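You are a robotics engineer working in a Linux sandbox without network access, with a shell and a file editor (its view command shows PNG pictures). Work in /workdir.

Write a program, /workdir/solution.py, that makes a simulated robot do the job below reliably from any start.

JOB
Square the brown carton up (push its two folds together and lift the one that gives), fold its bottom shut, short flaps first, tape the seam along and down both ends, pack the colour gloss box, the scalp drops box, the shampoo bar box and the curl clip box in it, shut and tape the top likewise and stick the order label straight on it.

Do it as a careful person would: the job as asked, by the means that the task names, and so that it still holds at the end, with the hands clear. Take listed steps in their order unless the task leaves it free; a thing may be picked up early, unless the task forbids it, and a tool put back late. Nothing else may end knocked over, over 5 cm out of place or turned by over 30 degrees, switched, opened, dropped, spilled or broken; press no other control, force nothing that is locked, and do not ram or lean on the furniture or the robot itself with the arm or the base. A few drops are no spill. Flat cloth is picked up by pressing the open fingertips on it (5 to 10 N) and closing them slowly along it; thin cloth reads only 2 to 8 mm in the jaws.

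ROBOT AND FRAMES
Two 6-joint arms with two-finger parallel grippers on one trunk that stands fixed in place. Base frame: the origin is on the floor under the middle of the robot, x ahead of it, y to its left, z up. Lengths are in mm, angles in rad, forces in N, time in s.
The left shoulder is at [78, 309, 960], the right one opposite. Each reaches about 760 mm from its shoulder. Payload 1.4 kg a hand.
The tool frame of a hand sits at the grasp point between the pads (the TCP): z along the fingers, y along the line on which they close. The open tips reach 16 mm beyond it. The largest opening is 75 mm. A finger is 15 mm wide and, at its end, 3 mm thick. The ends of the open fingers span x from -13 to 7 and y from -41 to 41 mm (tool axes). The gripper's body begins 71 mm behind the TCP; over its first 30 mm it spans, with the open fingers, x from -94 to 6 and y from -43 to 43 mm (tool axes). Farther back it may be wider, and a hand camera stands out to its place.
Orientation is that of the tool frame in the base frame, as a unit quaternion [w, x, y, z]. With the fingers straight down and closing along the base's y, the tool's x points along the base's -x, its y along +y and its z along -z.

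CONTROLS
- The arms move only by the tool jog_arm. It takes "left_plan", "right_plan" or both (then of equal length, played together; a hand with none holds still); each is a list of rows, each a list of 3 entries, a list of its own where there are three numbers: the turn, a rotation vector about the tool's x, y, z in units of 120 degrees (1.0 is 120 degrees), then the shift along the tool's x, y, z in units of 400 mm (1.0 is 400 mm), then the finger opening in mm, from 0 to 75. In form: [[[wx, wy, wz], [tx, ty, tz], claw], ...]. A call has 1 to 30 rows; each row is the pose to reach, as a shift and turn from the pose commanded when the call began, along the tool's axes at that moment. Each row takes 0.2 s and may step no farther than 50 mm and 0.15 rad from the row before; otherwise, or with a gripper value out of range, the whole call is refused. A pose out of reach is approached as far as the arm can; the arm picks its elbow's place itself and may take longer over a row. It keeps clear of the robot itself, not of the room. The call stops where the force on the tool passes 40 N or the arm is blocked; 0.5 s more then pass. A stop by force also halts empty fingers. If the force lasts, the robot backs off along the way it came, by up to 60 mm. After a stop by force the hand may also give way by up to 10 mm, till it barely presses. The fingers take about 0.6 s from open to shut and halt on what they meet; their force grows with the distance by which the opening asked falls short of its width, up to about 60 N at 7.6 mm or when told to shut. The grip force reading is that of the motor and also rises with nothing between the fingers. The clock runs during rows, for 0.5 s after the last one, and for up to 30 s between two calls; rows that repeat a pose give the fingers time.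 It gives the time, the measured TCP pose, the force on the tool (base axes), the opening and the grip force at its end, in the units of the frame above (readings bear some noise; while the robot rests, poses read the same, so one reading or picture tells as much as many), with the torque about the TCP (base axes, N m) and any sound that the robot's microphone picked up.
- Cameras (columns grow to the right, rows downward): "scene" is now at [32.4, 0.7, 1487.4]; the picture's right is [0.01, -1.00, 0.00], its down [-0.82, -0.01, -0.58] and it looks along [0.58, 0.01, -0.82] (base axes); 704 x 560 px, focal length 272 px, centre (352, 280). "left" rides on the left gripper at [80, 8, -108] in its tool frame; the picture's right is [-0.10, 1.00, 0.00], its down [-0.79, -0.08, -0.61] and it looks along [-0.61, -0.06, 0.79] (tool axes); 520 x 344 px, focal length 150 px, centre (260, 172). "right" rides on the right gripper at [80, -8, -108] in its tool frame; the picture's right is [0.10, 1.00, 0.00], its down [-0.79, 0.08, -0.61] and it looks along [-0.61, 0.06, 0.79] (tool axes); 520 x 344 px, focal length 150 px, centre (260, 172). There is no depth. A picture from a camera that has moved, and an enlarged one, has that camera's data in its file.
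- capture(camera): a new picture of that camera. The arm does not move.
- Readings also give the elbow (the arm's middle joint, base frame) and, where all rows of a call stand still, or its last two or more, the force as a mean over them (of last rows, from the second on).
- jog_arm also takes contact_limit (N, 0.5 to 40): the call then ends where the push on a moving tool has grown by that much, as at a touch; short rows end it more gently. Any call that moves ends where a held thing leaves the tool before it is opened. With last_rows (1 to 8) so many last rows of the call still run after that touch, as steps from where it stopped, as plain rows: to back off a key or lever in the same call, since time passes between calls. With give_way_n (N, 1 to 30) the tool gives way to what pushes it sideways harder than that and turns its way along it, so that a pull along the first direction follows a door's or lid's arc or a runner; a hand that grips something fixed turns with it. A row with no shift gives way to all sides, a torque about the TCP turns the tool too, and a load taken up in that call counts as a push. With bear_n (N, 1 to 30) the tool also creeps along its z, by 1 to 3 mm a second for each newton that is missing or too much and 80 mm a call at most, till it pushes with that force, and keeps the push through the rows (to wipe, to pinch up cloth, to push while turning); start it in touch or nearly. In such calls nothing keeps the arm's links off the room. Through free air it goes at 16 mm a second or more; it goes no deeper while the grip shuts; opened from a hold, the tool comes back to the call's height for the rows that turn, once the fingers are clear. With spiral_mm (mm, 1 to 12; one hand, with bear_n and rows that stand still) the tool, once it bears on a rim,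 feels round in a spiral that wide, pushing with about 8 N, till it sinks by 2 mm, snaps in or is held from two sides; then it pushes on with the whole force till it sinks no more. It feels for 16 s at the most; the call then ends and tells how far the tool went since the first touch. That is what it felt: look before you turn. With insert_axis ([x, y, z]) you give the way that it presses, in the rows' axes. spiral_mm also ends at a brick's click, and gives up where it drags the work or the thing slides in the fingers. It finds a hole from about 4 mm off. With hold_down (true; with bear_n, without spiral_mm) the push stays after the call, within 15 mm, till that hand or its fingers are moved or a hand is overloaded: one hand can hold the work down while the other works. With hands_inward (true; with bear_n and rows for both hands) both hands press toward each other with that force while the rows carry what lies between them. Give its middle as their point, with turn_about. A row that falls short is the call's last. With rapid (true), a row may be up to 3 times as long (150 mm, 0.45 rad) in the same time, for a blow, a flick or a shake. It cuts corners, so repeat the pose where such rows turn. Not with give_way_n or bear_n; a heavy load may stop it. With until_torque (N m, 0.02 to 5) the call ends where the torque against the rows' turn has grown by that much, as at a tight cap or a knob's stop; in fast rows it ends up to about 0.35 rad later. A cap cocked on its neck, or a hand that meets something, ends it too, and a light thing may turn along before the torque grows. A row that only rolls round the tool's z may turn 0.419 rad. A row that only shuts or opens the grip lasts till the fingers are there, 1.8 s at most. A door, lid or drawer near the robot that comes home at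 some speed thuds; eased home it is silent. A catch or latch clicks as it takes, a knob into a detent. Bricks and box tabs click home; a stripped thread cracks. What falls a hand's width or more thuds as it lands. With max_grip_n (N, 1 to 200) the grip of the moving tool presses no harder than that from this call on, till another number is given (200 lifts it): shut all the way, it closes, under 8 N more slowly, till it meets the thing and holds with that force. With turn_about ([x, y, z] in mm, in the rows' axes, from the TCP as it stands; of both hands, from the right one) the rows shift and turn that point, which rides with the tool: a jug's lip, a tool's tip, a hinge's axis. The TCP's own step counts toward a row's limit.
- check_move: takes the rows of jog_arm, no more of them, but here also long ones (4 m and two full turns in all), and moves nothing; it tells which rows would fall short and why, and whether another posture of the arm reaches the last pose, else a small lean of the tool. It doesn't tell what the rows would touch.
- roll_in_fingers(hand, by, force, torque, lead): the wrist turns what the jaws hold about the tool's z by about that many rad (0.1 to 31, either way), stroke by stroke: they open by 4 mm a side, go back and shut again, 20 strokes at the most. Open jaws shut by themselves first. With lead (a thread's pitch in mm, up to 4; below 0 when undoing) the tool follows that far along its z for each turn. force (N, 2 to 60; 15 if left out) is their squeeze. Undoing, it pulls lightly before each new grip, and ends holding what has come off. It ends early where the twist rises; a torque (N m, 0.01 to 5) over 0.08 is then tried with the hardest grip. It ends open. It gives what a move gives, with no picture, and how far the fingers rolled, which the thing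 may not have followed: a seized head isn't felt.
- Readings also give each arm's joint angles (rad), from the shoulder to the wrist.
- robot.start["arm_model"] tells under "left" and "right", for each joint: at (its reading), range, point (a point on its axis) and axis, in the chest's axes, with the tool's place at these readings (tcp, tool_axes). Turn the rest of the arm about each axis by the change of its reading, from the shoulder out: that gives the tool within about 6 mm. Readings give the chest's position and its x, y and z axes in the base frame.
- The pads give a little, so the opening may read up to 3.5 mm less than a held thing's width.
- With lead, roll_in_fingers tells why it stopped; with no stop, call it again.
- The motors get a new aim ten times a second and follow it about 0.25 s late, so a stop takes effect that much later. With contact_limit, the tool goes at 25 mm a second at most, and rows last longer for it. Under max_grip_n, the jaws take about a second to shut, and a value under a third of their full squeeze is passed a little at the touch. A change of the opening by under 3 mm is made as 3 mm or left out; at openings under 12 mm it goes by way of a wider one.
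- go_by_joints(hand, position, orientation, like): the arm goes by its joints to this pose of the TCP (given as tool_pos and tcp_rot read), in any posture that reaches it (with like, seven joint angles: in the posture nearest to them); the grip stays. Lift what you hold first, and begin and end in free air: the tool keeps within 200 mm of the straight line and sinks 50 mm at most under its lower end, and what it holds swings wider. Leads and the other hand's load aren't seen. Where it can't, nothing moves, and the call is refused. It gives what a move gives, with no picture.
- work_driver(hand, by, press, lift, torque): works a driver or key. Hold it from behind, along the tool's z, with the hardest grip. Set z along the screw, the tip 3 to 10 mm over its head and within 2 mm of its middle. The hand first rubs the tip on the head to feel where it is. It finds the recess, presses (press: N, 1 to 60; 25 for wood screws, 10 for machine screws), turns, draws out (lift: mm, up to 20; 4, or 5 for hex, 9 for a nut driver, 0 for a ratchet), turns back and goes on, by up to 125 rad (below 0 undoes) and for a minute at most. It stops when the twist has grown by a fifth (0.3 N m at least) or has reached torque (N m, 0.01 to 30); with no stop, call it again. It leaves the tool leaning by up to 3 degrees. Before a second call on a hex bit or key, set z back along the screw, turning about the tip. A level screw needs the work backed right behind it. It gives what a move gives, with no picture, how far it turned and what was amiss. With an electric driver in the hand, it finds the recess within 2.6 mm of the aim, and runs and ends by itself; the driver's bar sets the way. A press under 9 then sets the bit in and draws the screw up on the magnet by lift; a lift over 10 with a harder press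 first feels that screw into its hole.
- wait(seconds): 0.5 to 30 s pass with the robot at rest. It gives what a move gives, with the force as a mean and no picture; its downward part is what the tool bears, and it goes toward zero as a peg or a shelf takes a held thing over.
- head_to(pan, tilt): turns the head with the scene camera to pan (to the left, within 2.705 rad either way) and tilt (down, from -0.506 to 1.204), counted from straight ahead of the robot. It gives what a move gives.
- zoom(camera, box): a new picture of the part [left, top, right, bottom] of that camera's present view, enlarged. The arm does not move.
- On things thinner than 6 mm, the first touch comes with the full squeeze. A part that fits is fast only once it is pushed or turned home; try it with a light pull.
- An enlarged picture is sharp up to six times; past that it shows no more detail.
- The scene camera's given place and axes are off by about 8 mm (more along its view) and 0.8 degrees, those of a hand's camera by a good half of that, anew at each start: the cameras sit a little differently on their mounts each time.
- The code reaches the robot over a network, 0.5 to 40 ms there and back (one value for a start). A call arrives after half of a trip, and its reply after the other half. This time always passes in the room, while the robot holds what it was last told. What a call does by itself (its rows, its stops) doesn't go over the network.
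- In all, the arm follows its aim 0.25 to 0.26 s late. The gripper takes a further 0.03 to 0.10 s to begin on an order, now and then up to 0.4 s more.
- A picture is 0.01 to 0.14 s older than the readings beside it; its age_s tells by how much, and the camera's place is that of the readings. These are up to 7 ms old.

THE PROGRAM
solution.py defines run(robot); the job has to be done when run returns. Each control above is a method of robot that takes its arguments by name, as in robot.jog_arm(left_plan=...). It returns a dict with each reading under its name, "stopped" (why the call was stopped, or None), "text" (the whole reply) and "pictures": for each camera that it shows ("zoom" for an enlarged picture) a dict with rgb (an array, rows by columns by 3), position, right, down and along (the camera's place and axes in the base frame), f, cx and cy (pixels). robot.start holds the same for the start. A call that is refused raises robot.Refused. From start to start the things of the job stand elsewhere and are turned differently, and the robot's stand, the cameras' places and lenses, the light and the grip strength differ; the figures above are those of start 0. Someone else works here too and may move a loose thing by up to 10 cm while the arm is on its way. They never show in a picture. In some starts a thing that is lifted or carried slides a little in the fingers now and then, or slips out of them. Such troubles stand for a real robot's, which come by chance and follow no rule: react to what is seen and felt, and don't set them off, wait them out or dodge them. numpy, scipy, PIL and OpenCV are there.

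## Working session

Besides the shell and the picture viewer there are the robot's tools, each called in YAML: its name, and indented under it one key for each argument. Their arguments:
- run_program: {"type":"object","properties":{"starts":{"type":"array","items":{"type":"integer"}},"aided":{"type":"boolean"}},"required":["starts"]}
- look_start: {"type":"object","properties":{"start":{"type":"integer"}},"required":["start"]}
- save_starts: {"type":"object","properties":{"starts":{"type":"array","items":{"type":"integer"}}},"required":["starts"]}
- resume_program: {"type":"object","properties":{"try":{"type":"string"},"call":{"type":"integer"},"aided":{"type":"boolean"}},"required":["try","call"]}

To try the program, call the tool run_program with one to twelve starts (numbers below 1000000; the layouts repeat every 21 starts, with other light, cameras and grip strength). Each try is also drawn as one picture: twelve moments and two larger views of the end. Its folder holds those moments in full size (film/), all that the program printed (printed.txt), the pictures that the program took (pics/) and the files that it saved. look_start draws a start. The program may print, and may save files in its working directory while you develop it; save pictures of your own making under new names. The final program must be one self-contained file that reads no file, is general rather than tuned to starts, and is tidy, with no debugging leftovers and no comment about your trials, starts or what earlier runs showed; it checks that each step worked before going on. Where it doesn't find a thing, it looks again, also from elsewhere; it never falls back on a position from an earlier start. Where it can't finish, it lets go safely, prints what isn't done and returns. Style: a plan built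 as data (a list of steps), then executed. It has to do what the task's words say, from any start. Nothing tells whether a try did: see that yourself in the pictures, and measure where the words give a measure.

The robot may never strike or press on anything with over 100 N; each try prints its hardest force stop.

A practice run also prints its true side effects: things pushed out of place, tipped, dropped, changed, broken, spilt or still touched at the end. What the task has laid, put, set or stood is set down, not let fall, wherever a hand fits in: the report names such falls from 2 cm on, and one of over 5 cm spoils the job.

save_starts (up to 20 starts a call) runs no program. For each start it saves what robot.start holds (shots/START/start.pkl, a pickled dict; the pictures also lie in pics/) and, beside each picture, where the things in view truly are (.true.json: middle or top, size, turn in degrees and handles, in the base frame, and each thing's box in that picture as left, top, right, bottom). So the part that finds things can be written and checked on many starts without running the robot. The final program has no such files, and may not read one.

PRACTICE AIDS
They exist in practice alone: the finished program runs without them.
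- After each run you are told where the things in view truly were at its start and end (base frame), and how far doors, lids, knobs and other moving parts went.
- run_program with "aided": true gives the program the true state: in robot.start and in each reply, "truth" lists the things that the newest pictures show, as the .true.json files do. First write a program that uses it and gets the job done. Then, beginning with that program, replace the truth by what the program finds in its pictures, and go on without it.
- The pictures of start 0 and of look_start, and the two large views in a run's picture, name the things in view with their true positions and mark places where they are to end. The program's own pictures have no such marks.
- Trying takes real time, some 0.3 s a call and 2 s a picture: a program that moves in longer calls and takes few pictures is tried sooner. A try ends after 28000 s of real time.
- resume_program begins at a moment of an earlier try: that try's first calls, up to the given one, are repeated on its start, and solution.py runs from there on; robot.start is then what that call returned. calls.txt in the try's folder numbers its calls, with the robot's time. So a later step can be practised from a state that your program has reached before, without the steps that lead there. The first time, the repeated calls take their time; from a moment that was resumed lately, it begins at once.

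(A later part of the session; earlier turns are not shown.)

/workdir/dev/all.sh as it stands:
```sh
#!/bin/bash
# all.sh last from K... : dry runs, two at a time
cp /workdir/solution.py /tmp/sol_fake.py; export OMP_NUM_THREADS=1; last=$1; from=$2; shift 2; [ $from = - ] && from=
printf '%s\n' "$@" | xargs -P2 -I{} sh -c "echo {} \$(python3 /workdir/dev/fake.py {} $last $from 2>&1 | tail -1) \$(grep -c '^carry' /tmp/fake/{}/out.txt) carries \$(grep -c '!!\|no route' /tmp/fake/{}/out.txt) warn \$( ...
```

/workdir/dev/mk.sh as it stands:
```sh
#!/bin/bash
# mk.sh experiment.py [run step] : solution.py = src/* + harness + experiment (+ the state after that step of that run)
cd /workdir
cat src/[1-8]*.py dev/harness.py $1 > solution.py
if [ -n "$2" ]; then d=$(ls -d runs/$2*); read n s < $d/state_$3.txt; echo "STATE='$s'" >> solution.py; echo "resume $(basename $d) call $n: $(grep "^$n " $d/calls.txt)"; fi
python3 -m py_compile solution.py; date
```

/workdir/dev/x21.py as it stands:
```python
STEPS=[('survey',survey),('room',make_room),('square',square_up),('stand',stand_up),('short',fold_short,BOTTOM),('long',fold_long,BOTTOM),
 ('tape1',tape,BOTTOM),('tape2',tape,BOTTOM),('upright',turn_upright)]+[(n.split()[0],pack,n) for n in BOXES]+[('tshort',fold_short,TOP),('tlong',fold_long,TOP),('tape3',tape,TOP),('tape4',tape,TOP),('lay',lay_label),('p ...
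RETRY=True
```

```bash
cd /workdir && dev/mk.sh dev/x21.py && (nohup dev/all.sh - - 3 10 0 1 2 4 5 6 7 8 9 11 12 13 14 15 16 17 18 19 > /tmp/all.txt 2>&1 &) ; cat src/72_flaps.py
```

```text
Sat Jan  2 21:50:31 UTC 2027
# ---------------------------------------------------------------- folding flaps

FACING = dict(zip(WALLS, WALLS[2:] + WALLS[:2]))
SPRINGS_BACK_TO = 0.6


@dataclass
class Touch:
    """Fingertips on the outer face of a flap at some angle, so far from its crease and from its middle; a radius under 0 is on the wall.

    They push so hard, dipping by so much from square to the face, and brace so hard along the crease; a push under 0 is a gap of so many mm.
    A firm touch presses the flap on the goods and is not to move it. A forked one begins with the jaws open along the crease,
    which keeps the carton square, and leans the hand outward until it has to dive into the carton.
    """
    key: tuple
    angle: float
    push: float
    radius: float
    aside: float = 0.0
    firm: bool = False
    dip: float = 0.0
    brace: float = 0.0
    forked: bool = False

    def on(self, carton, R, **changes):
        touch, (_, on, inward) = replace(self, **changes), carton.hinge(*self.key)
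        crease = carton.wall(self.key[0]).axes[:, 0]
        square, way = (cos(angle) * inward - sin(angle) * on for angle in (touch.angle, touch.angle + self.dip))
        R = rot(np.cross(inward, on), self.forked * np.interp(touch.angle, (100, 132), (16, 0))) @ R
        tip = touching(carton.on_flap(*self.key, touch.angle, self.radius) + self.aside * crease, square, R, touch.push).tip
        return tip_at(tip, R, self.forked * np.interp(touch.angle, (30, 60), (38, 0)), (touch.push * way + self.brace * crease) * (touch.push > 0))


def bending(carton, key, angles, aside=0.0):
    """The touches that bend a flap on from where it rests through these angles, or till it lies on the goods.

    A long flap is pushed somewhat downward from the start, or the carton would tip over.
    """
    rest, limit, short = carton.flaps[key], free_swing(carton, key), key[0] in SHORT
    return [Touch(key, max(angle, rest), 4 * np.clip((angle - rest) / 14, 0, 1), 52, aside, dip=0 if short else np.clip(34 - angle, 0, 16), forked=short)
            if angle <= limit else Touch(key, limit, 10, 52, firm=True, forked=short) for angle in angles]


def propping(touches):
    """The touches on the facing wall that take up the level push of these."""
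    return [Touch((FACING[touch.key[0]], touch.key[1]), 0, max(touch.push * cos(touch.angle), 0.5), -12) for touch in touches]


def holding(carton, short, long, angles, nearer, force):
    """Both hands' touches where one first presses a short flap down on the goods, out of the way of the long flap that the other then bends.

    That one pushes so much nearer to it than the middle, or the carton would turn about the pressing finger.
    """
    pressed, turned_down = carton.wall(short[0]).axes, carton.wall(long[0]).axes
    touches = bending(carton, long, angles, -nearer * np.sign(pressed[:, 1] @ turned_down[:, 0]))
    swing, side = free_swing(carton, short), np.sign(turned_down[:, 1] @ pressed[:, 0])
    presses = [Touch(short, angle, push, 45, 30 * side, True, min(98 - angle, 0))
               for angle, push in zip(np.linspace(SPRINGS_BACK_TO * swing - 6, swing + 6, 6), (0, 1, 3, 4, 8, force))]
    braces = [replace(presses[-1], brace=-1.2 * side * touch.push * cos(touch.angle)) for touch in touches]
    return [replace(touches[0], push=-7)] * len(presses) + touches, presses + braces


def stages(first, last):
    return [*np.arange(first, last, 9), last, last]


def free_swing(carton, key):
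    """How far a flap can be bent before it meets the goods, up to as far as it needs."""
    goods = [carton.shell.bears(box) for box in carton.goods.values()]
    return next((angle - 2 for angle in range(92, 149, 2) if goods and clearance([carton.folded(key[:1], key[1], angle).flap(*key)], goods) < 0), 148)


def bent(carton, touches, k, share=1.0):
    """The carton with the flaps as both hands' touches have them at this stage."""
    angles = {course[k].key: course[k].angle for course in touches.values() if course[k].radius > 0}
    return replace(carton, flaps={**carton.flaps, **{key: max(share * angle, carton.flaps[key]) for key, angle in angles.items()}})


def forks(inward):
    """Tool axes with which both open fingertips lie on a flap that has begun to bend this way."""
    return [frame(np.tan(np.radians(lean)) * inward + np.tan(np.radians(tilt)) * np.cross(inward, EZ) - EZ, x=side * (inward - EZ / 5))
            for lean, tilt, side in product(range(8, 33, 4), range(-24, 25, 6), (1, -1))]


def plan_folding(job, touches):
    """The tool axes with which the hands go through these touches; and the ease."""
    carton, last = job.carton, len(touches["left"]) - 1
    marks = [(0, -22)] + [(k, 0) for k in (last // 3, last // 2, 2 * last // 3, last - 2)]
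    among = [job.solids("carton") + bent(carton, touches, k).solids() for k, _ in marks]
    options = {h: forks(carton.hinge(*first.key)[2]) if first.forked else downward(60) for h, (first, *_) in touches.items()}
    return job.aim(lambda h, axes: [(touches[h][k].on(carton, axes, push=push), solids) for (k, push), solids in zip(marks, among)], options)


def work_through(job, touches, R):
    """Lead the hands from stage to stage, and give the last one reached.

    What a crease takes is not known, and a finger that went on without its flap would slide down it: so at each stage they push harder till it follows.
    """
    body, effort, lag = job.body, 1.0, 0.0
    for k in range(1, len(touches["left"])):
        stage = {h: course[k] for h, course in touches.items()}
        working = [h for h, touch in stage.items() if touch.push > 0 and not touch.firm]
        for _ in range(10):
            ways = {h: touch.on(job.carton, R[h], push=touch.push * (effort if h in working else 1)) for h, touch in stage.items()}
            try:
                body.move(**ways, step=5, hold=1)
            except Crowded:
                effort *= 0.8
                break
            lag = sum((ways[h].p - body.arms[h].p) @ ways[h].force for h in working) / max([norm(ways[h].force) for h in working], default=1)
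            log(f'  trace {k} f={effort:.1f} lag={lag:.0f}', *[f"{h[0]} a={stage[h].angle:.0f} e={(body.arms[h].p - ways[h].p).round()}" for h in SIDE])
            effort = float(np.clip(effort + lag / 25, 0.5, 3.5))
            if lag < 6:
                break
        if lag > 12 or max(arm.miss()[0] for arm in body.arms.values()) > 36:
            break
    return k


def fold(job, pairs):
    """Go through the easiest of these pairs of touches, each with its cost, whose pushes balance; and hold on till the creases have set."""
    body = job.body
    choices = [(cost, dict(zip(SIDE, order))) for cost, pair in pairs for order in (pair, pair[::-1])]
    choices = [(cost, touches) for cost, touches in choices if np.subtract(*(touches[h][0].on(job.carton, DOWN).p[1] for h in SIDE)) > -90]
    touches = feasible(best_of(choices, lambda touches: [plan_folding(job, touches)[1]]), "fold the flaps")
    R = plan_folding(job, touches)[0]
    log('fold', {h: (course[-1].key, course[-1].aside) for h, course in touches.items()})

    def at(k, push, share=1.0):
        return {h: course[k].on(job.carton, R[h], angle=share * course[k].angle, push=push) for h, course in touches.items()}

    job.travel(exact=1, **at(0, -22))
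    planned = job.carton
    if norm(glimpse(job, shear=1).centre - planned.centre) > 15 or abs(wrap(job.carton.yaw - planned.yaw)) > 6:
        raise Failed("the carton has moved")
    body.move(**at(0, -7), exact=2, tag='near')
    last = work_through(job, touches, R)
    body.wait(5)
    job.carton = bent(job.carton, touches, last, SPRINGS_BACK_TO)
    for push, share in ((0, 0.83), (0, 0.66), (0, 0.5), (-16, 0.45)):
        body.move(**at(last, push, share), step=10)


def flap_angles(job, names, end, *guesses):
    """Measure these flaps, which may also stand at any of these angles; the head cannot tell a short flap's angle finely."""
    job.park()
    carton = job.carton
    shapes = [replace(carton, flaps={**carton.flaps, **{(name, end): angle for name, angle in zip(names, angles) if angle is not None}})
              for angles in product((None, *guesses), repeat=len(names))]
    carton = measure(job, *shapes[1:], flaps=[(name, end) for name in LONG], shear=2)
    return [carton.flaps[name, end] for name in names]


def fold_short(job, end):
    """A flap springs back by two fifths, so the short ones are bent well past shut: else the long ones would catch on their corners."""
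    if end == BOTTOM:
        stand_up(job)
    else:
        bring(job, job.work_spot, nearest_yaw(measure(job), WORK_YAW), 30)
    fold(job, [(0, [bending(job.carton, (name, end), stages(0, 148)) for name in SHORT])])
    if min(flap_angles(job, SHORT, end, 0)) < 45:
        raise Failed("the short flaps do not stay down")


def fold_long(job, end):
    """One after the other, while the other hand props the facing wall, or holds down a short flap till a long one keeps it down."""
    risen = [name for name in SHORT if free_swing(job.carton, (name, end)) < 135]
    for force in (20, 25, 25, 25, 25):
        courses = {(name, end): stages(angle, 90) for name, angle in zip(LONG, flap_angles(job, LONG, end, 10)) if angle < 42}
        if not courses:
            return
        bring(job, job.work_spot, nearest_yaw(job.carton, WORK_YAW), 36)
        if risen and len(courses) == 2:
            fold(job, [((50 - nearer) / 80, holding(job.carton, (risen[0], end), *course, nearer, force)) for course in courses.items() for nearer in (50, 35, 20)])
        else:
            fold(job, [(0, (touches, propping(touches))) for touches in (bending(job.carton, *course) for course in courses.items())])
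        job.carton = job.carton.folded(risen, end, 86)
    raise Failed("the long flaps do not fold")


def on_seam(carton, along, above=0.0, aside=0.0):
    """A point on the upper end of the standing carton, so far from its middle toward the robot's left and away from it."""
    d = seam_way(carton)
    return carton.centre + along * d + aside * np.cross(d, EZ) + ((HEIGHT + BOARD) / 2 + above) * EZ


def hold_shut(job, end, beside, force=14):
    """Press the long flaps down with the left hand's fingers astride the seam, and keep them so, clear of the right hand at this waypoint."""
    body, carton = job.body, job.carton
    shut = carton.folded(WALLS, end, 90)
    among = job.solids("carton") + shut.solids()

    def at(R, above, grip, share=0.0):
        return tip_at(on_seam(carton, 76, above), R, grip, -share * force * EZ)

    R = feasible(job.aim(lambda h, axes: [(at(axes, above, 44), among) if h == "left" else (beside, TRUNK) for above in (0, 30, 60)],
                         {"left": astride(np.cross(seam_way(carton), EZ)), "right": [beside.R]}), "hold the flaps")["left"]
    job.travel(exact=1, left=at(R, 64, 70))
    body.move(left=[at(R, 36, 70), at(R, 22, 58, 0.5), at(R, 10, 46, 0.8), at(R, 1, 40, 1)], step=6, hold=2, tag='shut')
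    job.carton = shut
    untaped = not any((name, end) in job.taped for name in SHORT)
    flaps = glimpse(job, *(shut.folded([name], end, 50) for name in LONG if untaped), shear=1).flaps
    if body.left.tip[2] - on_seam(carton, 76)[2] > 12 or min(flaps[name, end] for name in LONG) < 90:
        raise Failed("the long flaps do not shut")
```

```bash
cd /workdir && sleep 170; cat /tmp/all.txt
```

```text
3 8 carries 4 warn == gunback done #731 t=1526.8 cpu=0.3
10 9 carries 5 warn == gunback done #778 t=1614.1 cpu=0.3
```

run_program:
  starts: [33,34,35,36,37,38,39,40,41,42,43,44]
  aided: true

```text
start 33: the program ran to its end; ended at 560 s after 236 calls; force stops 0; side effects: none; picture: runs/090_start33/film.png
truly, at the start (base frame, mm): colour gloss box middle [359.0, 245.0, 758.0], turned 14.0 degrees; brown carton inside top [398.0, -145.0, 818.0], turned -90.0 degrees; scalp drops box middle [491.0, 96.0, 758.0], turned 84.0 degrees; shampoo bar box middle [310.0, 81.0, 755.0], turned -53.0 degrees; curl clip box middle [533.0, 201.0, 752.0], turned -28.0 degrees; order label middle [590.0, 80.0, 815.0], turned -90.0 degrees; brown carton left bottom flap middle [358.0, -110.0, 748.0], turned to 0.0 degrees (shut 90.0, open 0.0); brown carton front bottom flap middle [354.0, -145.0, 742.0], turned to 0.0 degrees (shut 90.0, open 0.0); brown carton left wall middle [440.0, -110.0, 748.0], turned to 2.0 degrees (shut 90.0, open 0.0); brown carton back bottom flap middle [354.0, -295.0, 751.0], turned to 0.0 degrees (shut 90.0, open 0.0); brown carton left top flap middle [522.0, -110.0, 748.0], turned to 0.0 degrees (shut 90.0, open 0.0); brown carton back wall middle [440.0, -295.0, 751.0], turned to 178.0 degrees (shut 90.0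, open 0.0); brown carton front top flap middle [526.0, -145.0, 742.0], turned to 0.0 degrees (shut 90.0, open 0.0); brown carton back top flap middle [526.0, -295.0, 751.0], turned to 0.0 degrees (shut 90.0, open 0.0); label feeder middle [616.0, 80.0, 777.0], turned -90.0 degrees
truly, at the end (base frame, mm): colour gloss box middle [359.0, 245.0, 758.0], turned 14.0 degrees; brown carton inside top [406.0, 16.0, 854.0], turned -91.0 degrees; scalp drops box middle [491.0, 96.0, 758.0], turned 84.0 degrees; shampoo bar box middle [538.0, 339.0, 755.0], turned -86.0 degrees; curl clip box middle [533.0, 201.0, 752.0], turned -28.0 degrees; order label middle [593.0, 115.0, 815.0], turned -105.0 degrees; red tape gun middle [464.0, -536.0, 769.0], turned 10.0 degrees
truly, parts that move: brown carton left bottom flap turns from 90 (shut) to 0 (open) degrees: 0 at the start, -0.7 to 0.6 on the way, -0.5 at the end; brown carton front bottom flap turns from 90 (shut) to 0 (open) degrees: 0 at the start, -0.1 to 2 on the way, 1.2 at the end; brown carton left wall turns from 90 (shut) to 0 (open) degrees: 2 at the start, 2 to 34.1 on the way, 11.7 at the end; brown carton back bottom flap turns from 90 (shut) to 0 (open) degrees: 0 at the start, -0.3 to 2.3 on the way, -0.3 at the end; brown carton left top flap turns from 90 (shut) to 0 (open) degrees: 0 at the start, -1.4 to 0 on the way, -1 at the end; brown carton back wall turns from 90 (shut) to 0 (open) degrees: 178 at the start, 145.9 to 178 on the way, 168.3 at the end; brown carton front top flap turns from 90 (shut) to 0 (open) degrees: 0 at the start, 0 to 3.8 on the way, 1.5 at the end; brown carton back top flap turns from 90 (shut) to 0 (open) degrees: 0 at the start, 0 to 0.2 on the way, 0.2 at the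 end
square: no free way for the arm
square: no way to square the carton
square: no way to square the carton
square: no way to square the carton
failed in square

start 34: the program ran to its end; ended at 2723 s after 1375 calls; force stops 1, the hardest at 42 N; side effects: none; picture: runs/090_start34/film.png
truly, at the start (base frame, mm): brown carton middle [407.0, -234.0, 742.0], turned -82.0 degrees; colour gloss box middle [367.0, 145.0, 758.0], turned -4.0 degrees; brown carton inside top [366.0, -239.0, 818.0], turned -82.0 degrees; scalp drops box middle [380.0, -33.0, 758.0], turned -180.0 degrees; shampoo bar box middle [517.0, -25.0, 755.0], turned -154.0 degrees; curl clip box middle [515.0, 82.0, 752.0], turned -145.0 degrees; order label middle [606.0, 40.0, 815.0], turned -92.0 degrees; brown carton left bottom flap middle [321.0, -210.0, 748.0], turned to 0.0 degrees (shut 90.0, open 0.0); brown carton front bottom flap middle [322.0, -245.0, 742.0], turned to 0.0 degrees (shut 90.0, open 0.0); brown carton left wall middle [403.0, -199.0, 748.0], turned to 2.0 degrees (shut 90.0, open 0.0); brown carton back bottom flap middle [342.0, -394.0, 751.0], turned to 0.0 degrees (shut 90.0, open 0.0); brown carton left top flap middle [485.0, -188.0, 748.0], turned to 0.0 degrees (shut 90.0, open 0.0); brown carton back wall middle [427.0, -382.0, 751.0], turned to 178.0 degrees (shut 90.0, open 0.0); brown carton front top flap middle [493.0, -222.0, 742.0], turned to 0.0 degrees (shut 90.0, open 0.0); brown carton back top flap middle [513.0, -371.0, 751.0], turned to 0.0 degrees (shut 90.0, open 0.0)
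truly, at the end (base frame, mm): brown carton middle [511.0, -114.0, 790.0], turned -75.0 degrees; colour gloss box middle [399.0, -106.0, 765.0], turned -165.0 degrees; brown carton inside top [437.0, -134.0, 748.0], turned -75.0 degrees; scalp drops box middle [449.0, -88.0, 765.0], turned 16.0 degrees; shampoo bar box middle [390.0, -92.0, 798.0], turned -162.0 degrees; curl clip box middle [445.0, -67.0, 796.0], turned 14.0 degrees; order label middle [467.0, -136.0, 840.0], turned -165.0 degrees; red tape gun middle [442.0, -634.0, 769.0], turned -10.0 degrees
truly, parts that move: brown carton left bottom flap turns from 90 (shut) to 0 (open) degrees: 0 at the start, -0.1 to 155 on the way, 89.7 at the end; brown carton front bottom flap turns from 90 (shut) to 0 (open) degrees: 0 at the start, -2.6 to 90.5 on the way, 90 at the end; brown carton left wall turns from 90 (shut) to 0 (open) degrees: 2 at the start, 2 to 135 on the way, 88.5 at the end; brown carton back bottom flap turns from 90 (shut) to 0 (open) degrees: 0 at the start, -8.3 to 90.4 on the way, 90 at the end; brown carton left top flap turns from 90 (shut) to 0 (open) degrees: 0 at the start, -7.8 to 105.9 on the way, 90 at the end; brown carton back wall turns from 90 (shut) to 0 (open) degrees: 178 at the start, 45 to 178 on the way, 91.5 at the end; brown carton front top flap turns from 90 (shut) to 0 (open) degrees: 0 at the start, -3.7 to 90.6 on the way, 90.3 at the end; brown carton back top flap turns from 90 (shut) to 0 (open) degrees: 0 at the start, -2.1 to 90.3 on the way, 90.2 at the end
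tlong: a hand has run into something or lost its hold

start 35: the program ran to its end; ended at 897 s after 411 calls; force stops 0; side effects: none; picture: runs/090_start35/film.png
truly, at the start (base frame, mm): brown carton middle [527.0, -153.0, 742.0], turned -84.0 degrees; colour gloss box middle [578.0, 162.0, 758.0], turned -60.0 degrees; brown carton inside top [485.0, -158.0, 818.0], turned -84.0 degrees; scalp drops box middle [428.0, 216.0, 758.0], turned -29.0 degrees; shampoo bar box middle [444.0, 47.0, 755.0], turned -62.0 degrees; curl clip box middle [621.0, 45.0, 752.0], turned -40.0 degrees; order label middle [718.0, 123.0, 815.0], turned -94.0 degrees; brown carton left bottom flap middle [441.0, -127.0, 748.0], turned to 0.0 degrees (shut 90.0, open 0.0); brown carton front bottom flap middle [441.0, -162.0, 742.0], turned to 0.0 degrees (shut 90.0, open 0.0); brown carton left wall middle [523.0, -118.0, 748.0], turned to 2.0 degrees (shut 90.0, open 0.0); brown carton back bottom flap middle [457.0, -311.0, 751.0], turned to 0.0 degrees (shut 90.0, open 0.0); brown carton back wall middle [542.0, -302.0, 751.0], turned to 178.0 degrees (shut 90.0, open 0.0); brown carton left top flap middle [605.0, -110.0, 748.0], turned to 0.0 degrees (shut 90.0, open 0.0); brown carton front top flap middle [613.0, -144.0, 742.0], turned to 0.0 degrees (shut 90.0, open 0.0); brown carton back top flap middle [628.0, -293.0, 751.0], turned to 0.0 degrees (shut 90.0, open 0.0)
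truly, at the end (base frame, mm): brown carton middle [352.0, -188.0, 864.0], turned 7.0 degrees; colour gloss box middle [578.0, 162.0, 758.0], turned -60.0 degrees; brown carton inside top [342.0, -112.0, 906.0], turned 7.0 degrees; scalp drops box middle [428.0, 216.0, 758.0], turned -29.0 degrees; shampoo bar box middle [441.0, 325.0, 755.0], turned -86.0 degrees; curl clip box middle [442.0, 102.0, 752.0], turned -119.0 degrees; order label middle [718.0, 123.0, 815.0], turned -94.0 degrees; brown carton front bottom flap middle [352.0, -188.0, 950.0], turned to 0.2 degrees (shut 90.0, open 0.0); brown carton left bottom flap middle [295.0, -147.0, 946.0], turned to 0.6 degrees (shut 90.0, open 0.0); brown carton left wall middle [295.0, -146.0, 864.0], turned to 37.1 degrees (shut 90.0, open 0.0)
truly, parts that move: brown carton left bottom flap turns from 90 (shut) to 0 (open) degrees: 0 at the start, -0.1 to 6.6 on the way, 0.6 at the end; brown carton front bottom flap turns from 90 (shut) to 0 (open) degrees: 0 at the start, -2.1 to 0.2 on the way, 0.2 at the end; brown carton left wall turns from 90 (shut) to 0 (open) degrees: 2 at the start, 2 to 135 on the way, 37.1 at the end; brown carton back bottom flap turns from 90 (shut) to 0 (open) degrees: 0 at the start, -8.9 to 1.3 on the way, 0.5 at the end; brown carton back wall turns from 90 (shut) to 0 (open) degrees: 178 at the start, 45 to 178 on the way, 142.9 at the end; brown carton left top flap turns from 90 (shut) to 0 (open) degrees: 0 at the start, 0 to 0 on the way, 0 at the end; brown carton front top flap turns from 90 (shut) to 0 (open) degrees: 0 at the start, -5.7 to 0 on the way, -0.6 at the end; brown carton back top flap turns from 90 (shut) to 0 (open) degrees: 0 at the start, -1 to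 0 on the way, -0.8 at the end
long: no way to turn the carton
long: no way to turn the carton
long: no way to turn the carton
long: no way to turn the carton
failed in long

start 36: the program ran to its end; ended at 2443 s after 1032 calls; force stops 0; side effects: none; picture: runs/090_start36/film.png
truly, at the start (base frame, mm): brown carton middle [497.0, -186.0, 742.0], turned -114.0 degrees; colour gloss box middle [411.0, 255.0, 758.0], turned 97.0 degrees; brown carton inside top [458.0, -169.0, 818.0], turned -114.0 degrees; scalp drops box middle [482.0, 127.0, 758.0], turned 47.0 degrees; shampoo bar box middle [388.0, 4.0, 755.0], turned -159.0 degrees; curl clip box middle [517.0, 7.0, 752.0], turned -109.0 degrees; order label middle [659.0, 53.0, 815.0], turned -68.0 degrees; brown carton back bottom flap middle [356.0, -287.0, 751.0], turned to 0.0 degrees (shut 90.0, open 0.0); brown carton front bottom flap middle [418.0, -151.0, 742.0], turned to 0.0 degrees (shut 90.0, open 0.0); brown carton left bottom flap middle [436.0, -120.0, 748.0], turned to 0.0 degrees (shut 90.0, open 0.0); brown carton back wall middle [434.0, -323.0, 751.0], turned to 178.0 degrees (shut 90.0, open 0.0); brown carton left wall middle [511.0, -154.0, 748.0], turned to 2.0 degrees (shut 90.0, open 0.0); brown carton back top flap middle [513.0, -359.0, 751.0], turned to 0.0 degrees (shut 90.0, open 0.0); brown carton front top flap middle [575.0, -222.0, 742.0], turned to 0.0 degrees (shut 90.0, open 0.0); brown carton left top flap middle [586.0, -189.0, 748.0], turned to 0.0 degrees (shut 90.0, open 0.0)
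truly, at the end (base frame, mm): brown carton middle [308.0, -187.0, 864.0], turned -76.0 degrees; colour gloss box middle [411.0, 255.0, 758.0], turned 97.0 degrees; brown carton inside top [383.0, -169.0, 906.0], turned -76.0 degrees; scalp drops box middle [482.0, 127.0, 758.0], turned 47.0 degrees; shampoo bar box middle [535.0, 331.0, 755.0], turned -86.0 degrees; curl clip box middle [360.0, 133.0, 752.0], turned -119.0 degrees; order label middle [659.0, 53.0, 815.0], turned -68.0 degrees; brown carton right wall middle [408.0, -274.0, 864.0], turned to 92.2 degrees (shut 90.0, open 0.0); brown carton right bottom flap middle [400.0, -245.0, 931.0], turned to 52.8 degrees (shut 90.0, open 0.0); brown carton front bottom flap middle [308.0, -187.0, 950.0], turned to 0.7 degrees (shut 90.0, open 0.0); brown carton right top flap middle [408.0, -274.0, 782.0], turned to -0.0 degrees (shut 90.0, open 0.0)
truly, parts that move: brown carton back bottom flap turns from 90 (shut) to 0 (open) degrees: 0 at the start, -7.6 to 8.4 on the way, 1.4 at the end; brown carton front bottom flap turns from 90 (shut) to 0 (open) degrees: 0 at the start, -6.5 to 8.5 on the way, 0.7 at the end; brown carton left bottom flap turns from 90 (shut) to 0 (open) degrees: 0 at the start, 0 to 148.6 on the way, 87.6 at the end; brown carton back wall turns from 90 (shut) to 0 (open) degrees: 178 at the start, 45 to 178 on the way, 87.8 at the end; brown carton left wall turns from 90 (shut) to 0 (open) degrees: 2 at the start, 2 to 135 on the way, 92.2 at the end; brown carton back top flap turns from 90 (shut) to 0 (open) degrees: 0 at the start, -0.2 to 6.3 on the way, -0.1 at the end; brown carton front top flap turns from 90 (shut) to 0 (open) degrees: 0 at the start, -2.1 to 1.9 on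 the way, 0.7 at the end; brown carton left top flap turns from 90 (shut) to 0 (open) degrees: 0 at the start, 0 to 0 on the way, 0 at the end
long: the long flaps do not fold
long: the long flaps do not fold
long: the long flaps do not fold
long: the long flaps do not fold
failed in long

start 37: the program ran to its end; ended at 941 s after 412 calls; force stops 0; side effects: none; picture: runs/090_start37/film.png
truly, at the start (base frame, mm): brown carton middle [429.0, -200.0, 742.0], turned -63.0 degrees; colour gloss box middle [436.0, 150.0, 758.0], turned -101.0 degrees; brown carton inside top [391.0, -219.0, 818.0], turned -63.0 degrees; scalp drops box middle [397.0, 64.0, 758.0], turned -117.0 degrees; shampoo bar box middle [360.0, -27.0, 755.0], turned -98.0 degrees; curl clip box middle [498.0, 15.0, 752.0], turned 91.0 degrees; order label middle [678.0, 37.0, 815.0], turned -95.0 degrees; brown carton left bottom flap middle [339.0, -206.0, 748.0], turned to 0.0 degrees (shut 90.0, open 0.0); brown carton front bottom flap middle [352.0, -239.0, 742.0], turned to 0.0 degrees (shut 90.0, open 0.0); brown carton left wall middle [413.0, -168.0, 748.0], turned to 2.0 degrees (shut 90.0, open 0.0); brown carton left top flap middle [486.0, -130.0, 748.0], turned to 0.0 degrees (shut 90.0, open 0.0); brown carton front top flap middle [505.0, -160.0, 742.0], turned to 0.0 degrees (shut 90.0, open 0.0); brown carton back bottom flap middle [421.0, -372.0, 751.0], turned to 0.0 degrees (shut 90.0, open 0.0); brown carton back wall middle [498.0, -333.0, 751.0], turned to 178.0 degrees (shut 90.0, open 0.0); brown carton back top flap middle [574.0, -293.0, 751.0], turned to 0.0 degrees (shut 90.0, open 0.0); label feeder middle [704.0, 35.0,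 777.0], turned -95.0 degrees
truly, at the end (base frame, mm): brown carton middle [388.0, -206.0, 864.0], turned -3.0 degrees; colour gloss box middle [436.0, 150.0, 758.0], turned -101.0 degrees; brown carton inside top [392.0, -130.0, 906.0], turned -3.0 degrees; scalp drops box middle [523.0, 271.0, 758.0], turned -115.0 degrees; shampoo bar box middle [407.0, 242.0, 755.0], turned -100.0 degrees; curl clip box middle [601.0, 169.0, 752.0], turned 75.0 degrees; order label middle [678.0, 37.0, 815.0], turned -95.0 degrees; brown carton front bottom flap middle [388.0, -206.0, 950.0], turned to -0.1 degrees (shut 90.0, open 0.0); brown carton left bottom flap middle [336.0, -150.0, 946.0], turned to 1.4 degrees (shut 90.0, open 0.0)
truly, parts that move: brown carton left bottom flap turns from 90 (shut) to 0 (open) degrees: 0 at the start, 0 to 4.5 on the way, 1.4 at the end; brown carton front bottom flap turns from 90 (shut) to 0 (open) degrees: 0 at the start, -2.4 to 0.5 on the way, -0.1 at the end; brown carton left wall turns from 90 (shut) to 0 (open) degrees: 2 at the start, 2 to 135 on the way, 42 at the end; brown carton left top flap turns from 90 (shut) to 0 (open) degrees: 0 at the start, 0 to 0 on the way, -0 at the end; brown carton front top flap turns from 90 (shut) to 0 (open) degrees: 0 at the start, -0.4 to 0 on the way, -0.3 at the end; brown carton back bottom flap turns from 90 (shut) to 0 (open) degrees: 0 at the start, -10.3 to 1.7 on the way, -0.4 at the end; brown carton back wall turns from 90 (shut) to 0 (open) degrees: 178 at the start, 45 to 178 on the way, 138 at the end; brown carton back top flap turns from 90 (shut) to 0 (open) degrees: 0 at the start, -1.5 to 0 on the way, -0.3 at the end
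room: a hand has run into something or lost its hold
long: no way to turn the carton
long: no way to turn the carton
long: no way to turn the carton
long: no way to turn the carton
failed in long

start 38: the program ran to its end; ended at 712 s after 324 calls; force stops 0; side effects: po gloss on the floor; po bar on the floor; picture: runs/090_start38/film.png
truly, at the start (base frame, mm): colour gloss box middle [387.0, 365.0, 758.0], turned -97.0 degrees; brown carton inside top [385.0, -69.0, 818.0], turned -91.0 degrees; scalp drops box middle [458.0, 228.0, 758.0], turned -49.0 degrees; shampoo bar box middle [341.0, 110.0, 755.0], turned -88.0 degrees; curl clip box middle [484.0, 119.0, 752.0], turned -100.0 degrees; order label middle [624.0, 176.0, 815.0], turned -99.0 degrees; brown carton front bottom flap middle [340.0, -68.0, 742.0], turned to 0.0 degrees (shut 90.0, open 0.0); brown carton left bottom flap middle [345.0, -33.0, 748.0], turned to 0.0 degrees (shut 90.0, open 0.0); brown carton back bottom flap middle [338.0, -218.0, 751.0], turned to 0.0 degrees (shut 90.0, open 0.0); brown carton left wall middle [427.0, -34.0, 748.0], turned to 2.0 degrees (shut 90.0, open 0.0); brown carton back wall middle [424.0, -219.0, 751.0], turned to 178.0 degrees (shut 90.0, open 0.0); brown carton left top flap middle [510.0, -36.0, 748.0], turned to 0.0 degrees (shut 90.0, open 0.0); brown carton back top flap middle [510.0, -221.0, 751.0], turned to 0.0 degrees (shut 90.0, open 0.0); label feeder middle [649.0, 172.0, 777.0], turned -99.0 degrees
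truly, at the end (base frame, mm): colour gloss box middle [252.0, 595.0, 18.0], turned 118.0 degrees; scalp drops box middle [459.0, 229.0, 758.0], turned -48.0 degrees; shampoo bar box middle [213.0, 490.0, 15.0], turned 104.0 degrees; curl clip box middle [548.0, 407.0, 752.0], turned -104.0 degrees; order label middle [624.0, 176.0, 815.0], turned -99.0 degrees; red tape gun middle [456.0, -428.0, 769.0], turned 8.0 degrees
truly, parts that move: brown carton front bottom flap turns from 90 (shut) to 0 (open) degrees: 0 at the start, -4.1 to 0.2 on the way, -1.3 at the end; brown carton left bottom flap turns from 90 (shut) to 0 (open) degrees: 0 at the start, 0 to 8.6 on the way, 0.8 at the end; brown carton back bottom flap turns from 90 (shut) to 0 (open) degrees: 0 at the start, -8.7 to 5.9 on the way, -1.2 at the end; brown carton left wall turns from 90 (shut) to 0 (open) degrees: 2 at the start, 2 to 135 on the way, 75.7 at the end; brown carton back wall turns from 90 (shut) to 0 (open) degrees: 178 at the start, 45 to 178 on the way, 104.3 at the end; brown carton left top flap turns from 90 (shut) to 0 (open) degrees: 0 at the start, -1.2 to 0 on the way, -1 at the end; brown carton back top flap turns from 90 (shut) to 0 (open) degrees: 0 at the start, -1.6 to 5 on the way, 1.3 at the end; brown carton front top flap turns from 90 (shut) to 0 (open) degrees: 0 at the start, 0 to 0 on the way, 0 at the end
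short: a hand has run into something or lost its hold
short: the carton is not as it should be
short: the carton is not as it should be
short: the carton is not as it should be
failed in short

start 39: the program did not end by itself; ended at 488 s after 258 calls; force stops 0; side effects: none; picture: runs/090_start39/film.png
truly, at the start (base frame, mm): brown carton middle [459.0, -154.0, 742.0], turned -88.0 degrees; colour gloss box middle [697.0, 190.0, 758.0], turned -93.0 degrees; brown carton inside top [417.0, -155.0, 818.0], turned -88.0 degrees; scalp drops box middle [531.0, 243.0, 758.0], turned -144.0 degrees; shampoo bar box middle [568.0, 28.0, 755.0], turned -152.0 degrees; curl clip box middle [489.0, 149.0, 752.0], turned 90.0 degrees; order label middle [710.0, 61.0, 815.0], turned -98.0 degrees; brown carton left bottom flap middle [375.0, -122.0, 748.0], turned to 0.0 degrees (shut 90.0, open 0.0); brown carton front bottom flap middle [372.0, -157.0, 742.0], turned to 0.0 degrees (shut 90.0, open 0.0); brown carton left wall middle [457.0, -119.0, 748.0], turned to 2.0 degrees (shut 90.0, open 0.0); brown carton back bottom flap middle [379.0, -307.0, 751.0], turned to 0.0 degrees (shut 90.0, open 0.0); brown carton back wall middle [465.0, -303.0, 751.0], turned to 178.0 degrees (shut 90.0, open 0.0); brown carton left top flap middle [540.0, -115.0, 748.0], turned to 0.0 degrees (shut 90.0, open 0.0); brown carton front top flap middle [545.0, -150.0, 742.0], turned to 0.0 degrees (shut 90.0, open 0.0); brown carton back top flap middle [551.0, -300.0, 751.0], turned to 0.0 degrees (shut 90.0, open 0.0)
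truly, at the end (base frame, mm): brown carton middle [355.0, -99.0, 864.0], turned -42.0 degrees; colour gloss box middle [697.0, 190.0, 758.0], turned -93.0 degrees; brown carton inside top [407.0, -42.0, 906.0], turned -42.0 degrees; scalp drops box middle [531.0, 243.0, 758.0], turned -144.0 degrees; shampoo bar box middle [427.0, 324.0, 755.0], turned -86.0 degrees; curl clip box middle [489.0, 149.0, 752.0], turned 90.0 degrees; order label middle [710.0, 61.0, 815.0], turned -98.0 degrees
truly, parts that move: brown carton left bottom flap turns from 90 (shut) to 0 (open) degrees: 0 at the start, 0 to 7.1 on the way, 1.7 at the end; brown carton front bottom flap turns from 90 (shut) to 0 (open) degrees: 0 at the start, -5.8 to 0.8 on the way, -1.4 at the end; brown carton left wall turns from 90 (shut) to 0 (open) degrees: 2 at the start, 2 to 135 on the way, 40.1 at the end; brown carton back bottom flap turns from 90 (shut) to 0 (open) degrees: 0 at the start, -8.9 to 1.4 on the way, -1.4 at the end; brown carton back wall turns from 90 (shut) to 0 (open) degrees: 178 at the start, 45 to 178 on the way, 139.9 at the end; brown carton left top flap turns from 90 (shut) to 0 (open) degrees: 0 at the start, 0 to 0 on the way, 0 at the end; brown carton front top flap turns from 90 (shut) to 0 (open) degrees: 0 at the start, 0 to 0 on the way, 0 at the end; brown carton back top flap turns from 90 (shut) to 0 (open) degrees: 0 at the start, -9.4 to 0 on the way, -1.4 at the end

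start 40: the program ran to its end; ended at 684 s after 351 calls; force stops 0; side effects: none; picture: runs/090_start40/film.png
truly, at the start (base frame, mm): brown carton middle [446.0, -228.0, 742.0], turned -106.0 degrees; colour gloss box middle [444.0, 162.0, 758.0], turned 114.0 degrees; brown carton inside top [406.0, -217.0, 818.0], turned -106.0 degrees; scalp drops box middle [347.0, 36.0, 758.0], turned -90.0 degrees; shampoo bar box middle [356.0, -38.0, 755.0], turned -99.0 degrees; curl clip box middle [504.0, -33.0, 752.0], turned -116.0 degrees; order label middle [614.0, 75.0, 815.0], turned -78.0 degrees; brown carton front bottom flap middle [363.0, -205.0, 742.0], turned to 0.0 degrees (shut 90.0, open 0.0); brown carton left bottom flap middle [376.0, -172.0, 748.0], turned to 0.0 degrees (shut 90.0, open 0.0); brown carton back bottom flap middle [323.0, -350.0, 751.0], turned to 0.0 degrees (shut 90.0, open 0.0); brown carton left wall middle [456.0, -195.0, 748.0], turned to 2.0 degrees (shut 90.0, open 0.0); brown carton back wall middle [406.0, -373.0, 751.0], turned to 178.0 degrees (shut 90.0, open 0.0); brown carton left top flap middle [535.0, -217.0, 748.0], turned to 0.0 degrees (shut 90.0, open 0.0); brown carton front top flap middle [529.0, -252.0, 742.0], turned to 0.0 degrees (shut 90.0, open 0.0); brown carton back top flap middle [489.0, -396.0, 751.0], turned to 0.0 degrees (shut 90.0, open 0.0); carton leaflet middle [733.0, -270.0, 873.0], turned -105.0 degrees
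truly, at the end (base frame, mm): brown carton middle [411.0, -145.0, 864.0], turned -75.0 degrees; colour gloss box middle [437.0, 208.0, 758.0], turned 104.0 degrees; brown carton inside top [485.0, -125.0, 906.0], turned -75.0 degrees; scalp drops box middle [442.0, 260.0, 758.0], turned -93.0 degrees; shampoo bar box middle [563.0, 283.0, 755.0], turned -111.0 degrees; curl clip box middle [295.0, 163.0, 752.0], turned 106.0 degrees; order label middle [614.0, 75.0, 815.0], turned -78.0 degrees; red tape gun middle [511.0, -619.0, 769.0], turned -3.0 degrees
truly, parts that move: brown carton front bottom flap turns from 90 (shut) to 0 (open) degrees: 0 at the start, -4.2 to 0.5 on the way, -1.2 at the end; brown carton left bottom flap turns from 90 (shut) to 0 (open) degrees: 0 at the start, -0.1 to 8.6 on the way, 1 at the end; brown carton back bottom flap turns from 90 (shut) to 0 (open) degrees: 0 at the start, -9.5 to 6.4 on the way, 0.7 at the end; brown carton left wall turns from 90 (shut) to 0 (open) degrees: 2 at the start, 2 to 135 on the way, 67.1 at the end; brown carton back wall turns from 90 (shut) to 0 (open) degrees: 178 at the start, 45 to 178 on the way, 112.9 at the end; brown carton left top flap turns from 90 (shut) to 0 (open) degrees: 0 at the start, 0 to 1.4 on the way, 1.2 at the end; brown carton front top flap turns from 90 (shut) to 0 (open) degrees: 0 at the start, 0 to 0 on the way, 0 at the end; brown carton back top flap turns from 90 (shut) to 0 (open) degrees: 0 at the start, -1.3 to 0.4 on the way, 0.1 at the end
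short: the short flaps do not stay down
short: no way to fold the flaps
short: no way to stand the carton up
short: no way to stand the carton up
failed in short

start 41: the program ran to its end; ended at 974 s after 429 calls; force stops 0; side effects: none; picture: runs/090_start41/film.png
truly, at the start (base frame, mm): brown carton middle [491.0, -99.0, 742.0], turned -87.0 degrees; colour gloss box middle [607.0, 288.0, 758.0], turned 67.0 degrees; brown carton inside top [449.0, -101.0, 818.0], turned -87.0 degrees; scalp drops box middle [439.0, 116.0, 758.0], turned -58.0 degrees; shampoo bar box middle [409.0, 302.0, 755.0], turned 130.0 degrees; curl clip box middle [590.0, 114.0, 752.0], turned -81.0 degrees; order label middle [700.0, 107.0, 815.0], turned -84.0 degrees; brown carton left bottom flap middle [407.0, -68.0, 748.0], turned to 0.0 degrees (shut 90.0, open 0.0); brown carton front bottom flap middle [405.0, -104.0, 742.0], turned to 0.0 degrees (shut 90.0, open 0.0); brown carton back bottom flap middle [412.0, -253.0, 751.0], turned to 0.0 degrees (shut 90.0, open 0.0); brown carton left wall middle [489.0, -64.0, 748.0], turned to 2.0 degrees (shut 90.0, open 0.0); brown carton back wall middle [498.0, -249.0, 751.0], turned to 178.0 degrees (shut 90.0, open 0.0); brown carton left top flap middle [572.0, -60.0, 748.0], turned to 0.0 degrees (shut 90.0, open 0.0); brown carton back top flap middle [585.0, -245.0, 751.0], turned to 0.0 degrees (shut 90.0, open 0.0)
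truly, at the end (base frame, mm): brown carton middle [388.0, -8.0, 864.0], turned -134.0 degrees; colour gloss box middle [607.0, 288.0, 758.0], turned 67.0 degrees; brown carton inside top [443.0, -61.0, 906.0], turned -134.0 degrees; scalp drops box middle [512.0, 382.0, 758.0], turned -80.0 degrees; shampoo bar box middle [409.0, 302.0, 755.0], turned 130.0 degrees; curl clip box middle [433.0, 208.0, 752.0], turned -104.0 degrees; order label middle [700.0, 107.0, 815.0], turned -84.0 degrees; brown carton right bottom flap middle [331.0, -162.0, 946.0], turned to 0.2 degrees (shut 90.0, open 0.0); brown carton right wall middle [331.0, -162.0, 864.0], turned to 58.8 degrees (shut 90.0, open 0.0)
truly, parts that move: brown carton left bottom flap turns from 90 (shut) to 0 (open) degrees: 0 at the start, -2.7 to 6.6 on the way, 1.4 at the end; brown carton front bottom flap turns from 90 (shut) to 0 (open) degrees: 0 at the start, -4.9 to 0.7 on the way, -1.3 at the end; brown carton back bottom flap turns from 90 (shut) to 0 (open) degrees: 0 at the start, -8.1 to 2.2 on the way, 1.4 at the end; brown carton left wall turns from 90 (shut) to 0 (open) degrees: 2 at the start, 2 to 135 on the way, 58.8 at the end; brown carton back wall turns from 90 (shut) to 0 (open) degrees: 178 at the start, 45 to 178 on the way, 121.2 at the end; brown carton left top flap turns from 90 (shut) to 0 (open) degrees: 0 at the start, 0 to 0 on the way, 0 at the end; brown carton back top flap turns from 90 (shut) to 0 (open) degrees: 0 at the start, -2.4 to 0.5 on the way, 0.5 at the end; brown carton front top flap turns from 90 (shut) to 0 (open) degrees: 0 at the start, 0 to 0.1 on the way, 0.1 at the end
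short: the short flaps do not stay down
short: no way to fold the flaps
short: no way to fold the flaps
short: the flap is not in the fingers
failed in short

start 42: the program ran to its end; ended at 1899 s after 1439 calls; force stops 0; side effects: none; picture: runs/090_start42/film.png
truly, at the start (base frame, mm): brown carton middle [491.0, -202.0, 742.0], turned -85.0 degrees; colour gloss box middle [469.0, 212.0, 758.0], turned -174.0 degrees; brown carton inside top [450.0, -205.0, 818.0], turned -85.0 degrees; scalp drops box middle [612.0, 56.0, 758.0], turned 120.0 degrees; shampoo bar box middle [480.0, 15.0, 755.0], turned 3.0 degrees; curl clip box middle [655.0, -87.0, 752.0], turned 7.0 degrees; order label middle [744.0, 87.0, 815.0], turned -78.0 degrees; brown carton left bottom flap middle [406.0, -174.0, 748.0], turned to 0.0 degrees (shut 90.0, open 0.0); brown carton front bottom flap middle [405.0, -209.0, 742.0], turned to 0.0 degrees (shut 90.0, open 0.0); brown carton left wall middle [488.0, -167.0, 748.0], turned to 2.0 degrees (shut 90.0, open 0.0); brown carton back bottom flap middle [418.0, -359.0, 751.0], turned to 0.0 degrees (shut 90.0, open 0.0); brown carton back wall middle [504.0, -351.0, 751.0], turned to 178.0 degrees (shut 90.0, open 0.0); brown carton left top flap middle [571.0, -160.0, 748.0], turned to 0.0 degrees (shut 90.0, open 0.0); brown carton front top flap middle [577.0, -195.0, 742.0], turned to 0.0 degrees (shut 90.0, open 0.0); brown carton back top flap middle [590.0, -344.0, 751.0], turned to 0.0 degrees (shut 90.0, open 0.0)
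truly, at the end (base frame, mm): brown carton middle [491.0, -202.0, 742.0], turned -85.0 degrees; colour gloss box middle [469.0, 212.0, 758.0], turned -174.0 degrees; brown carton inside top [450.0, -205.0, 818.0], turned -85.0 degrees; scalp drops box middle [570.0, 186.0, 758.0], turned 97.0 degrees; shampoo bar box middle [550.0, 284.0, 755.0], turned 89.0 degrees; curl clip box middle [498.0, 87.0, 752.0], turned 64.0 degrees; order label middle [744.0, 87.0, 815.0], turned -78.0 degrees; brown carton right bottom flap middle [425.0, -393.0, 744.0], turned to -0.0 degrees (shut 90.0, open 0.0); brown carton back bottom flap middle [418.0, -359.0, 751.0], turned to 0.0 degrees (shut 90.0, open 0.0)
truly, parts that move: brown carton left bottom flap turns from 90 (shut) to 0 (open) degrees: 0 at the start, 0 to 0 on the way, 0 at the end; brown carton front bottom flap turns from 90 (shut) to 0 (open) degrees: 0 at the start, 0 to 0 on the way, 0 at the end; brown carton left wall turns from 90 (shut) to 0 (open) degrees: 2 at the start, 2 to 2 on the way, 2 at the end; brown carton back bottom flap turns from 90 (shut) to 0 (open) degrees: 0 at the start, 0 to 0 on the way, 0 at the end; brown carton back wall turns from 90 (shut) to 0 (open) degrees: 178 at the start, 178 to 178 on the way, 178 at the end; brown carton left top flap turns from 90 (shut) to 0 (open) degrees: 0 at the start, 0 to 0 on the way, 0 at the end; brown carton front top flap turns from 90 (shut) to 0 (open) degrees: 0 at the start, 0 to 0 on the way, 0 at the end; brown carton back top flap turns from 90 (shut) to 0 (open) degrees: 0 at the start, 0 to 0 on the way, 0 at the end
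room: the boxes do not get out of the way
room: the boxes do not get out of the way
room: the boxes do not get out of the way
room: the boxes do not get out of the way
failed in room

start 43: the program did not end by itself; ended at 465 s after 219 calls; force stops 0; side effects: none; picture: runs/090_start43/film.png
truly, at the start (base frame, mm): brown carton middle [368.0, -78.0, 742.0], turned -67.0 degrees; colour gloss box middle [536.0, 215.0, 758.0], turned 168.0 degrees; brown carton inside top [329.0, -95.0, 818.0], turned -67.0 degrees; scalp drops box middle [351.0, 220.0, 758.0], turned -94.0 degrees; shampoo bar box middle [425.0, 141.0, 755.0], turned 177.0 degrees; curl clip box middle [337.0, 329.0, 752.0], turned 73.0 degrees; order label middle [635.0, 172.0, 815.0], turned -84.0 degrees; brown carton left bottom flap middle [278.0, -79.0, 748.0], turned to 0.0 degrees (shut 90.0, open 0.0); brown carton front bottom flap middle [289.0, -113.0, 742.0], turned to 0.0 degrees (shut 90.0, open 0.0); brown carton left wall middle [354.0, -46.0, 748.0], turned to 2.0 degrees (shut 90.0, open 0.0); brown carton left top flap middle [429.0, -13.0, 748.0], turned to 0.0 degrees (shut 90.0, open 0.0); brown carton front top flap middle [447.0, -44.0, 742.0], turned to 0.0 degrees (shut 90.0, open 0.0); brown carton back bottom flap middle [348.0, -250.0, 751.0], turned to 0.0 degrees (shut 90.0, open 0.0); brown carton back wall middle [428.0, -216.0, 751.0], turned to 178.0 degrees (shut 90.0, open 0.0); brown carton back top flap middle [507.0, -181.0, 751.0], turned to 0.0 degrees (shut 90.0, open 0.0); label feeder middle [660.0, 175.0, 777.0], turned -84.0 degrees
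truly, at the end (base frame, mm): brown carton middle [374.0, -83.0, 864.0], turned -91.0 degrees; colour gloss box middle [536.0, 215.0, 758.0], turned 168.0 degrees; brown carton inside top [451.0, -84.0, 906.0], turned -91.0 degrees; scalp drops box middle [351.0, 220.0, 758.0], turned -94.0 degrees; shampoo bar box middle [391.0, 419.0, 755.0], turned -69.0 degrees; curl clip box middle [337.0, 329.0, 752.0], turned 73.0 degrees; order label middle [635.0, 172.0, 815.0], turned -84.0 degrees; brown carton right bottom flap middle [444.0, -219.0, 946.0], turned to -1.3 degrees (shut 90.0, open 0.0); red tape gun middle [486.0, -404.0, 769.0], turned 18.0 degrees
truly, parts that move: brown carton left bottom flap turns from 90 (shut) to 0 (open) degrees: 0 at the start, 0 to 0 on the way, -0 at the end; brown carton front bottom flap turns from 90 (shut) to 0 (open) degrees: 0 at the start, 0 to 0.4 on the way, -0 at the end; brown carton left wall turns from 90 (shut) to 0 (open) degrees: 2 at the start, 2 to 135 on the way, 72.8 at the end; brown carton left top flap turns from 90 (shut) to 0 (open) degrees: 0 at the start, -2.2 to 0 on the way, -1.4 at the end; brown carton front top flap turns from 90 (shut) to 0 (open) degrees: 0 at the start, 0 to 14.8 on the way, 0.6 at the end; brown carton back bottom flap turns from 90 (shut) to 0 (open) degrees: 0 at the start, -9 to 17.5 on the way, 4.8 at the end; brown carton back wall turns from 90 (shut) to 0 (open) degrees: 178 at the start, 45 to 178 on the way, 107.2 at the end; brown carton back top flap turns from 90 (shut) to 0 (open) degrees: 0 at the start, -0.8 to 0 on the way, -0.8 at the end
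short: no way to stand the carton up

start 44: the program did not end by itself; ended at 509 s after 265 calls; force stops 0; side effects: none; picture: runs/090_start44/film.png
truly, at the start (base frame, mm): colour gloss box middle [455.0, 114.0, 758.0], turned 17.0 degrees; brown carton inside top [401.0, -78.0, 818.0], turned -108.0 degrees; scalp drops box middle [368.0, 259.0, 758.0], turned 26.0 degrees; shampoo bar box middle [314.0, 108.0, 755.0], turned -84.0 degrees; curl clip box middle [550.0, 255.0, 752.0], turned 34.0 degrees; order label middle [617.0, 116.0, 815.0], turned -85.0 degrees; brown carton back bottom flap middle [312.0, -206.0, 751.0], turned to 0.0 degrees (shut 90.0, open 0.0); brown carton front bottom flap middle [359.0, -64.0, 742.0], turned to 0.0 degrees (shut 90.0, open 0.0); brown carton left bottom flap middle [374.0, -32.0, 748.0], turned to 0.0 degrees (shut 90.0, open 0.0); brown carton back wall middle [394.0, -233.0, 751.0], turned to 178.0 degrees (shut 90.0, open 0.0); brown carton left wall middle [452.0, -57.0, 748.0], turned to 2.0 degrees (shut 90.0, open 0.0); brown carton back top flap middle [476.0, -260.0, 751.0], turned to 0.0 degrees (shut 90.0, open 0.0); brown carton front top flap middle [523.0, -118.0, 742.0], turned to 0.0 degrees (shut 90.0, open 0.0); brown carton left top flap middle [530.0, -83.0, 748.0], turned to 0.0 degrees (shut 90.0, open 0.0); label feeder middle [643.0, 118.0, 777.0], turned -85.0 degrees; red tape gun middle [462.0, -486.0, 769.0], turned -1.0 degrees
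truly, at the end (base frame, mm): brown carton middle [378.0, -204.0, 864.0], turned 2.0 degrees; colour gloss box middle [362.0, 162.0, 758.0], turned 64.0 degrees; brown carton inside top [376.0, -127.0, 906.0], turned 2.0 degrees; scalp drops box middle [368.0, 259.0, 758.0], turned 26.0 degrees; shampoo bar box middle [414.0, 360.0, 755.0], turned -82.0 degrees; curl clip box middle [550.0, 255.0, 752.0], turned 34.0 degrees; order label middle [617.0, 116.0, 815.0], turned -85.0 degrees; red tape gun middle [462.0, -486.0, 769.0], turned -1.0 degrees; brown carton front bottom flap middle [378.0, -203.0, 950.0], turned to 0.5 degrees (shut 90.0, open 0.0); brown carton left bottom flap middle [325.0, -156.0, 946.0], turned to 0.6 degrees (shut 90.0, open 0.0); brown carton left wall middle [325.0, -156.0, 864.0], turned to 37.7 degrees (shut 90.0, open 0.0)
truly, parts that move: brown carton back bottom flap turns from 90 (shut) to 0 (open) degrees: 0 at the start, -9.3 to 1.8 on the way, -0.1 at the end; brown carton front bottom flap turns from 90 (shut) to 0 (open) degrees: 0 at the start, -1.9 to 1.5 on the way, 0.5 at the end; brown carton left bottom flap turns from 90 (shut) to 0 (open) degrees: 0 at the start, -0.8 to 7.5 on the way, 0.6 at the end; brown carton back wall turns from 90 (shut) to 0 (open) degrees: 178 at the start, 45 to 178 on the way, 142.3 at the end; brown carton left wall turns from 90 (shut) to 0 (open) degrees: 2 at the start, 2 to 135 on the way, 37.7 at the end; brown carton back top flap turns from 90 (shut) to 0 (open) degrees: 0 at the start, -0.5 to 0.1 on the way, -0.5 at the end; brown carton front top flap turns from 90 (shut) to 0 (open) degrees: 0 at the start, -5.6 to 0 on the way, -1 at the end; brown carton left top flap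 turns from 90 (shut) to 0 (open) degrees: 0 at the start, 0 to 0 on the way, 0 at the end
```

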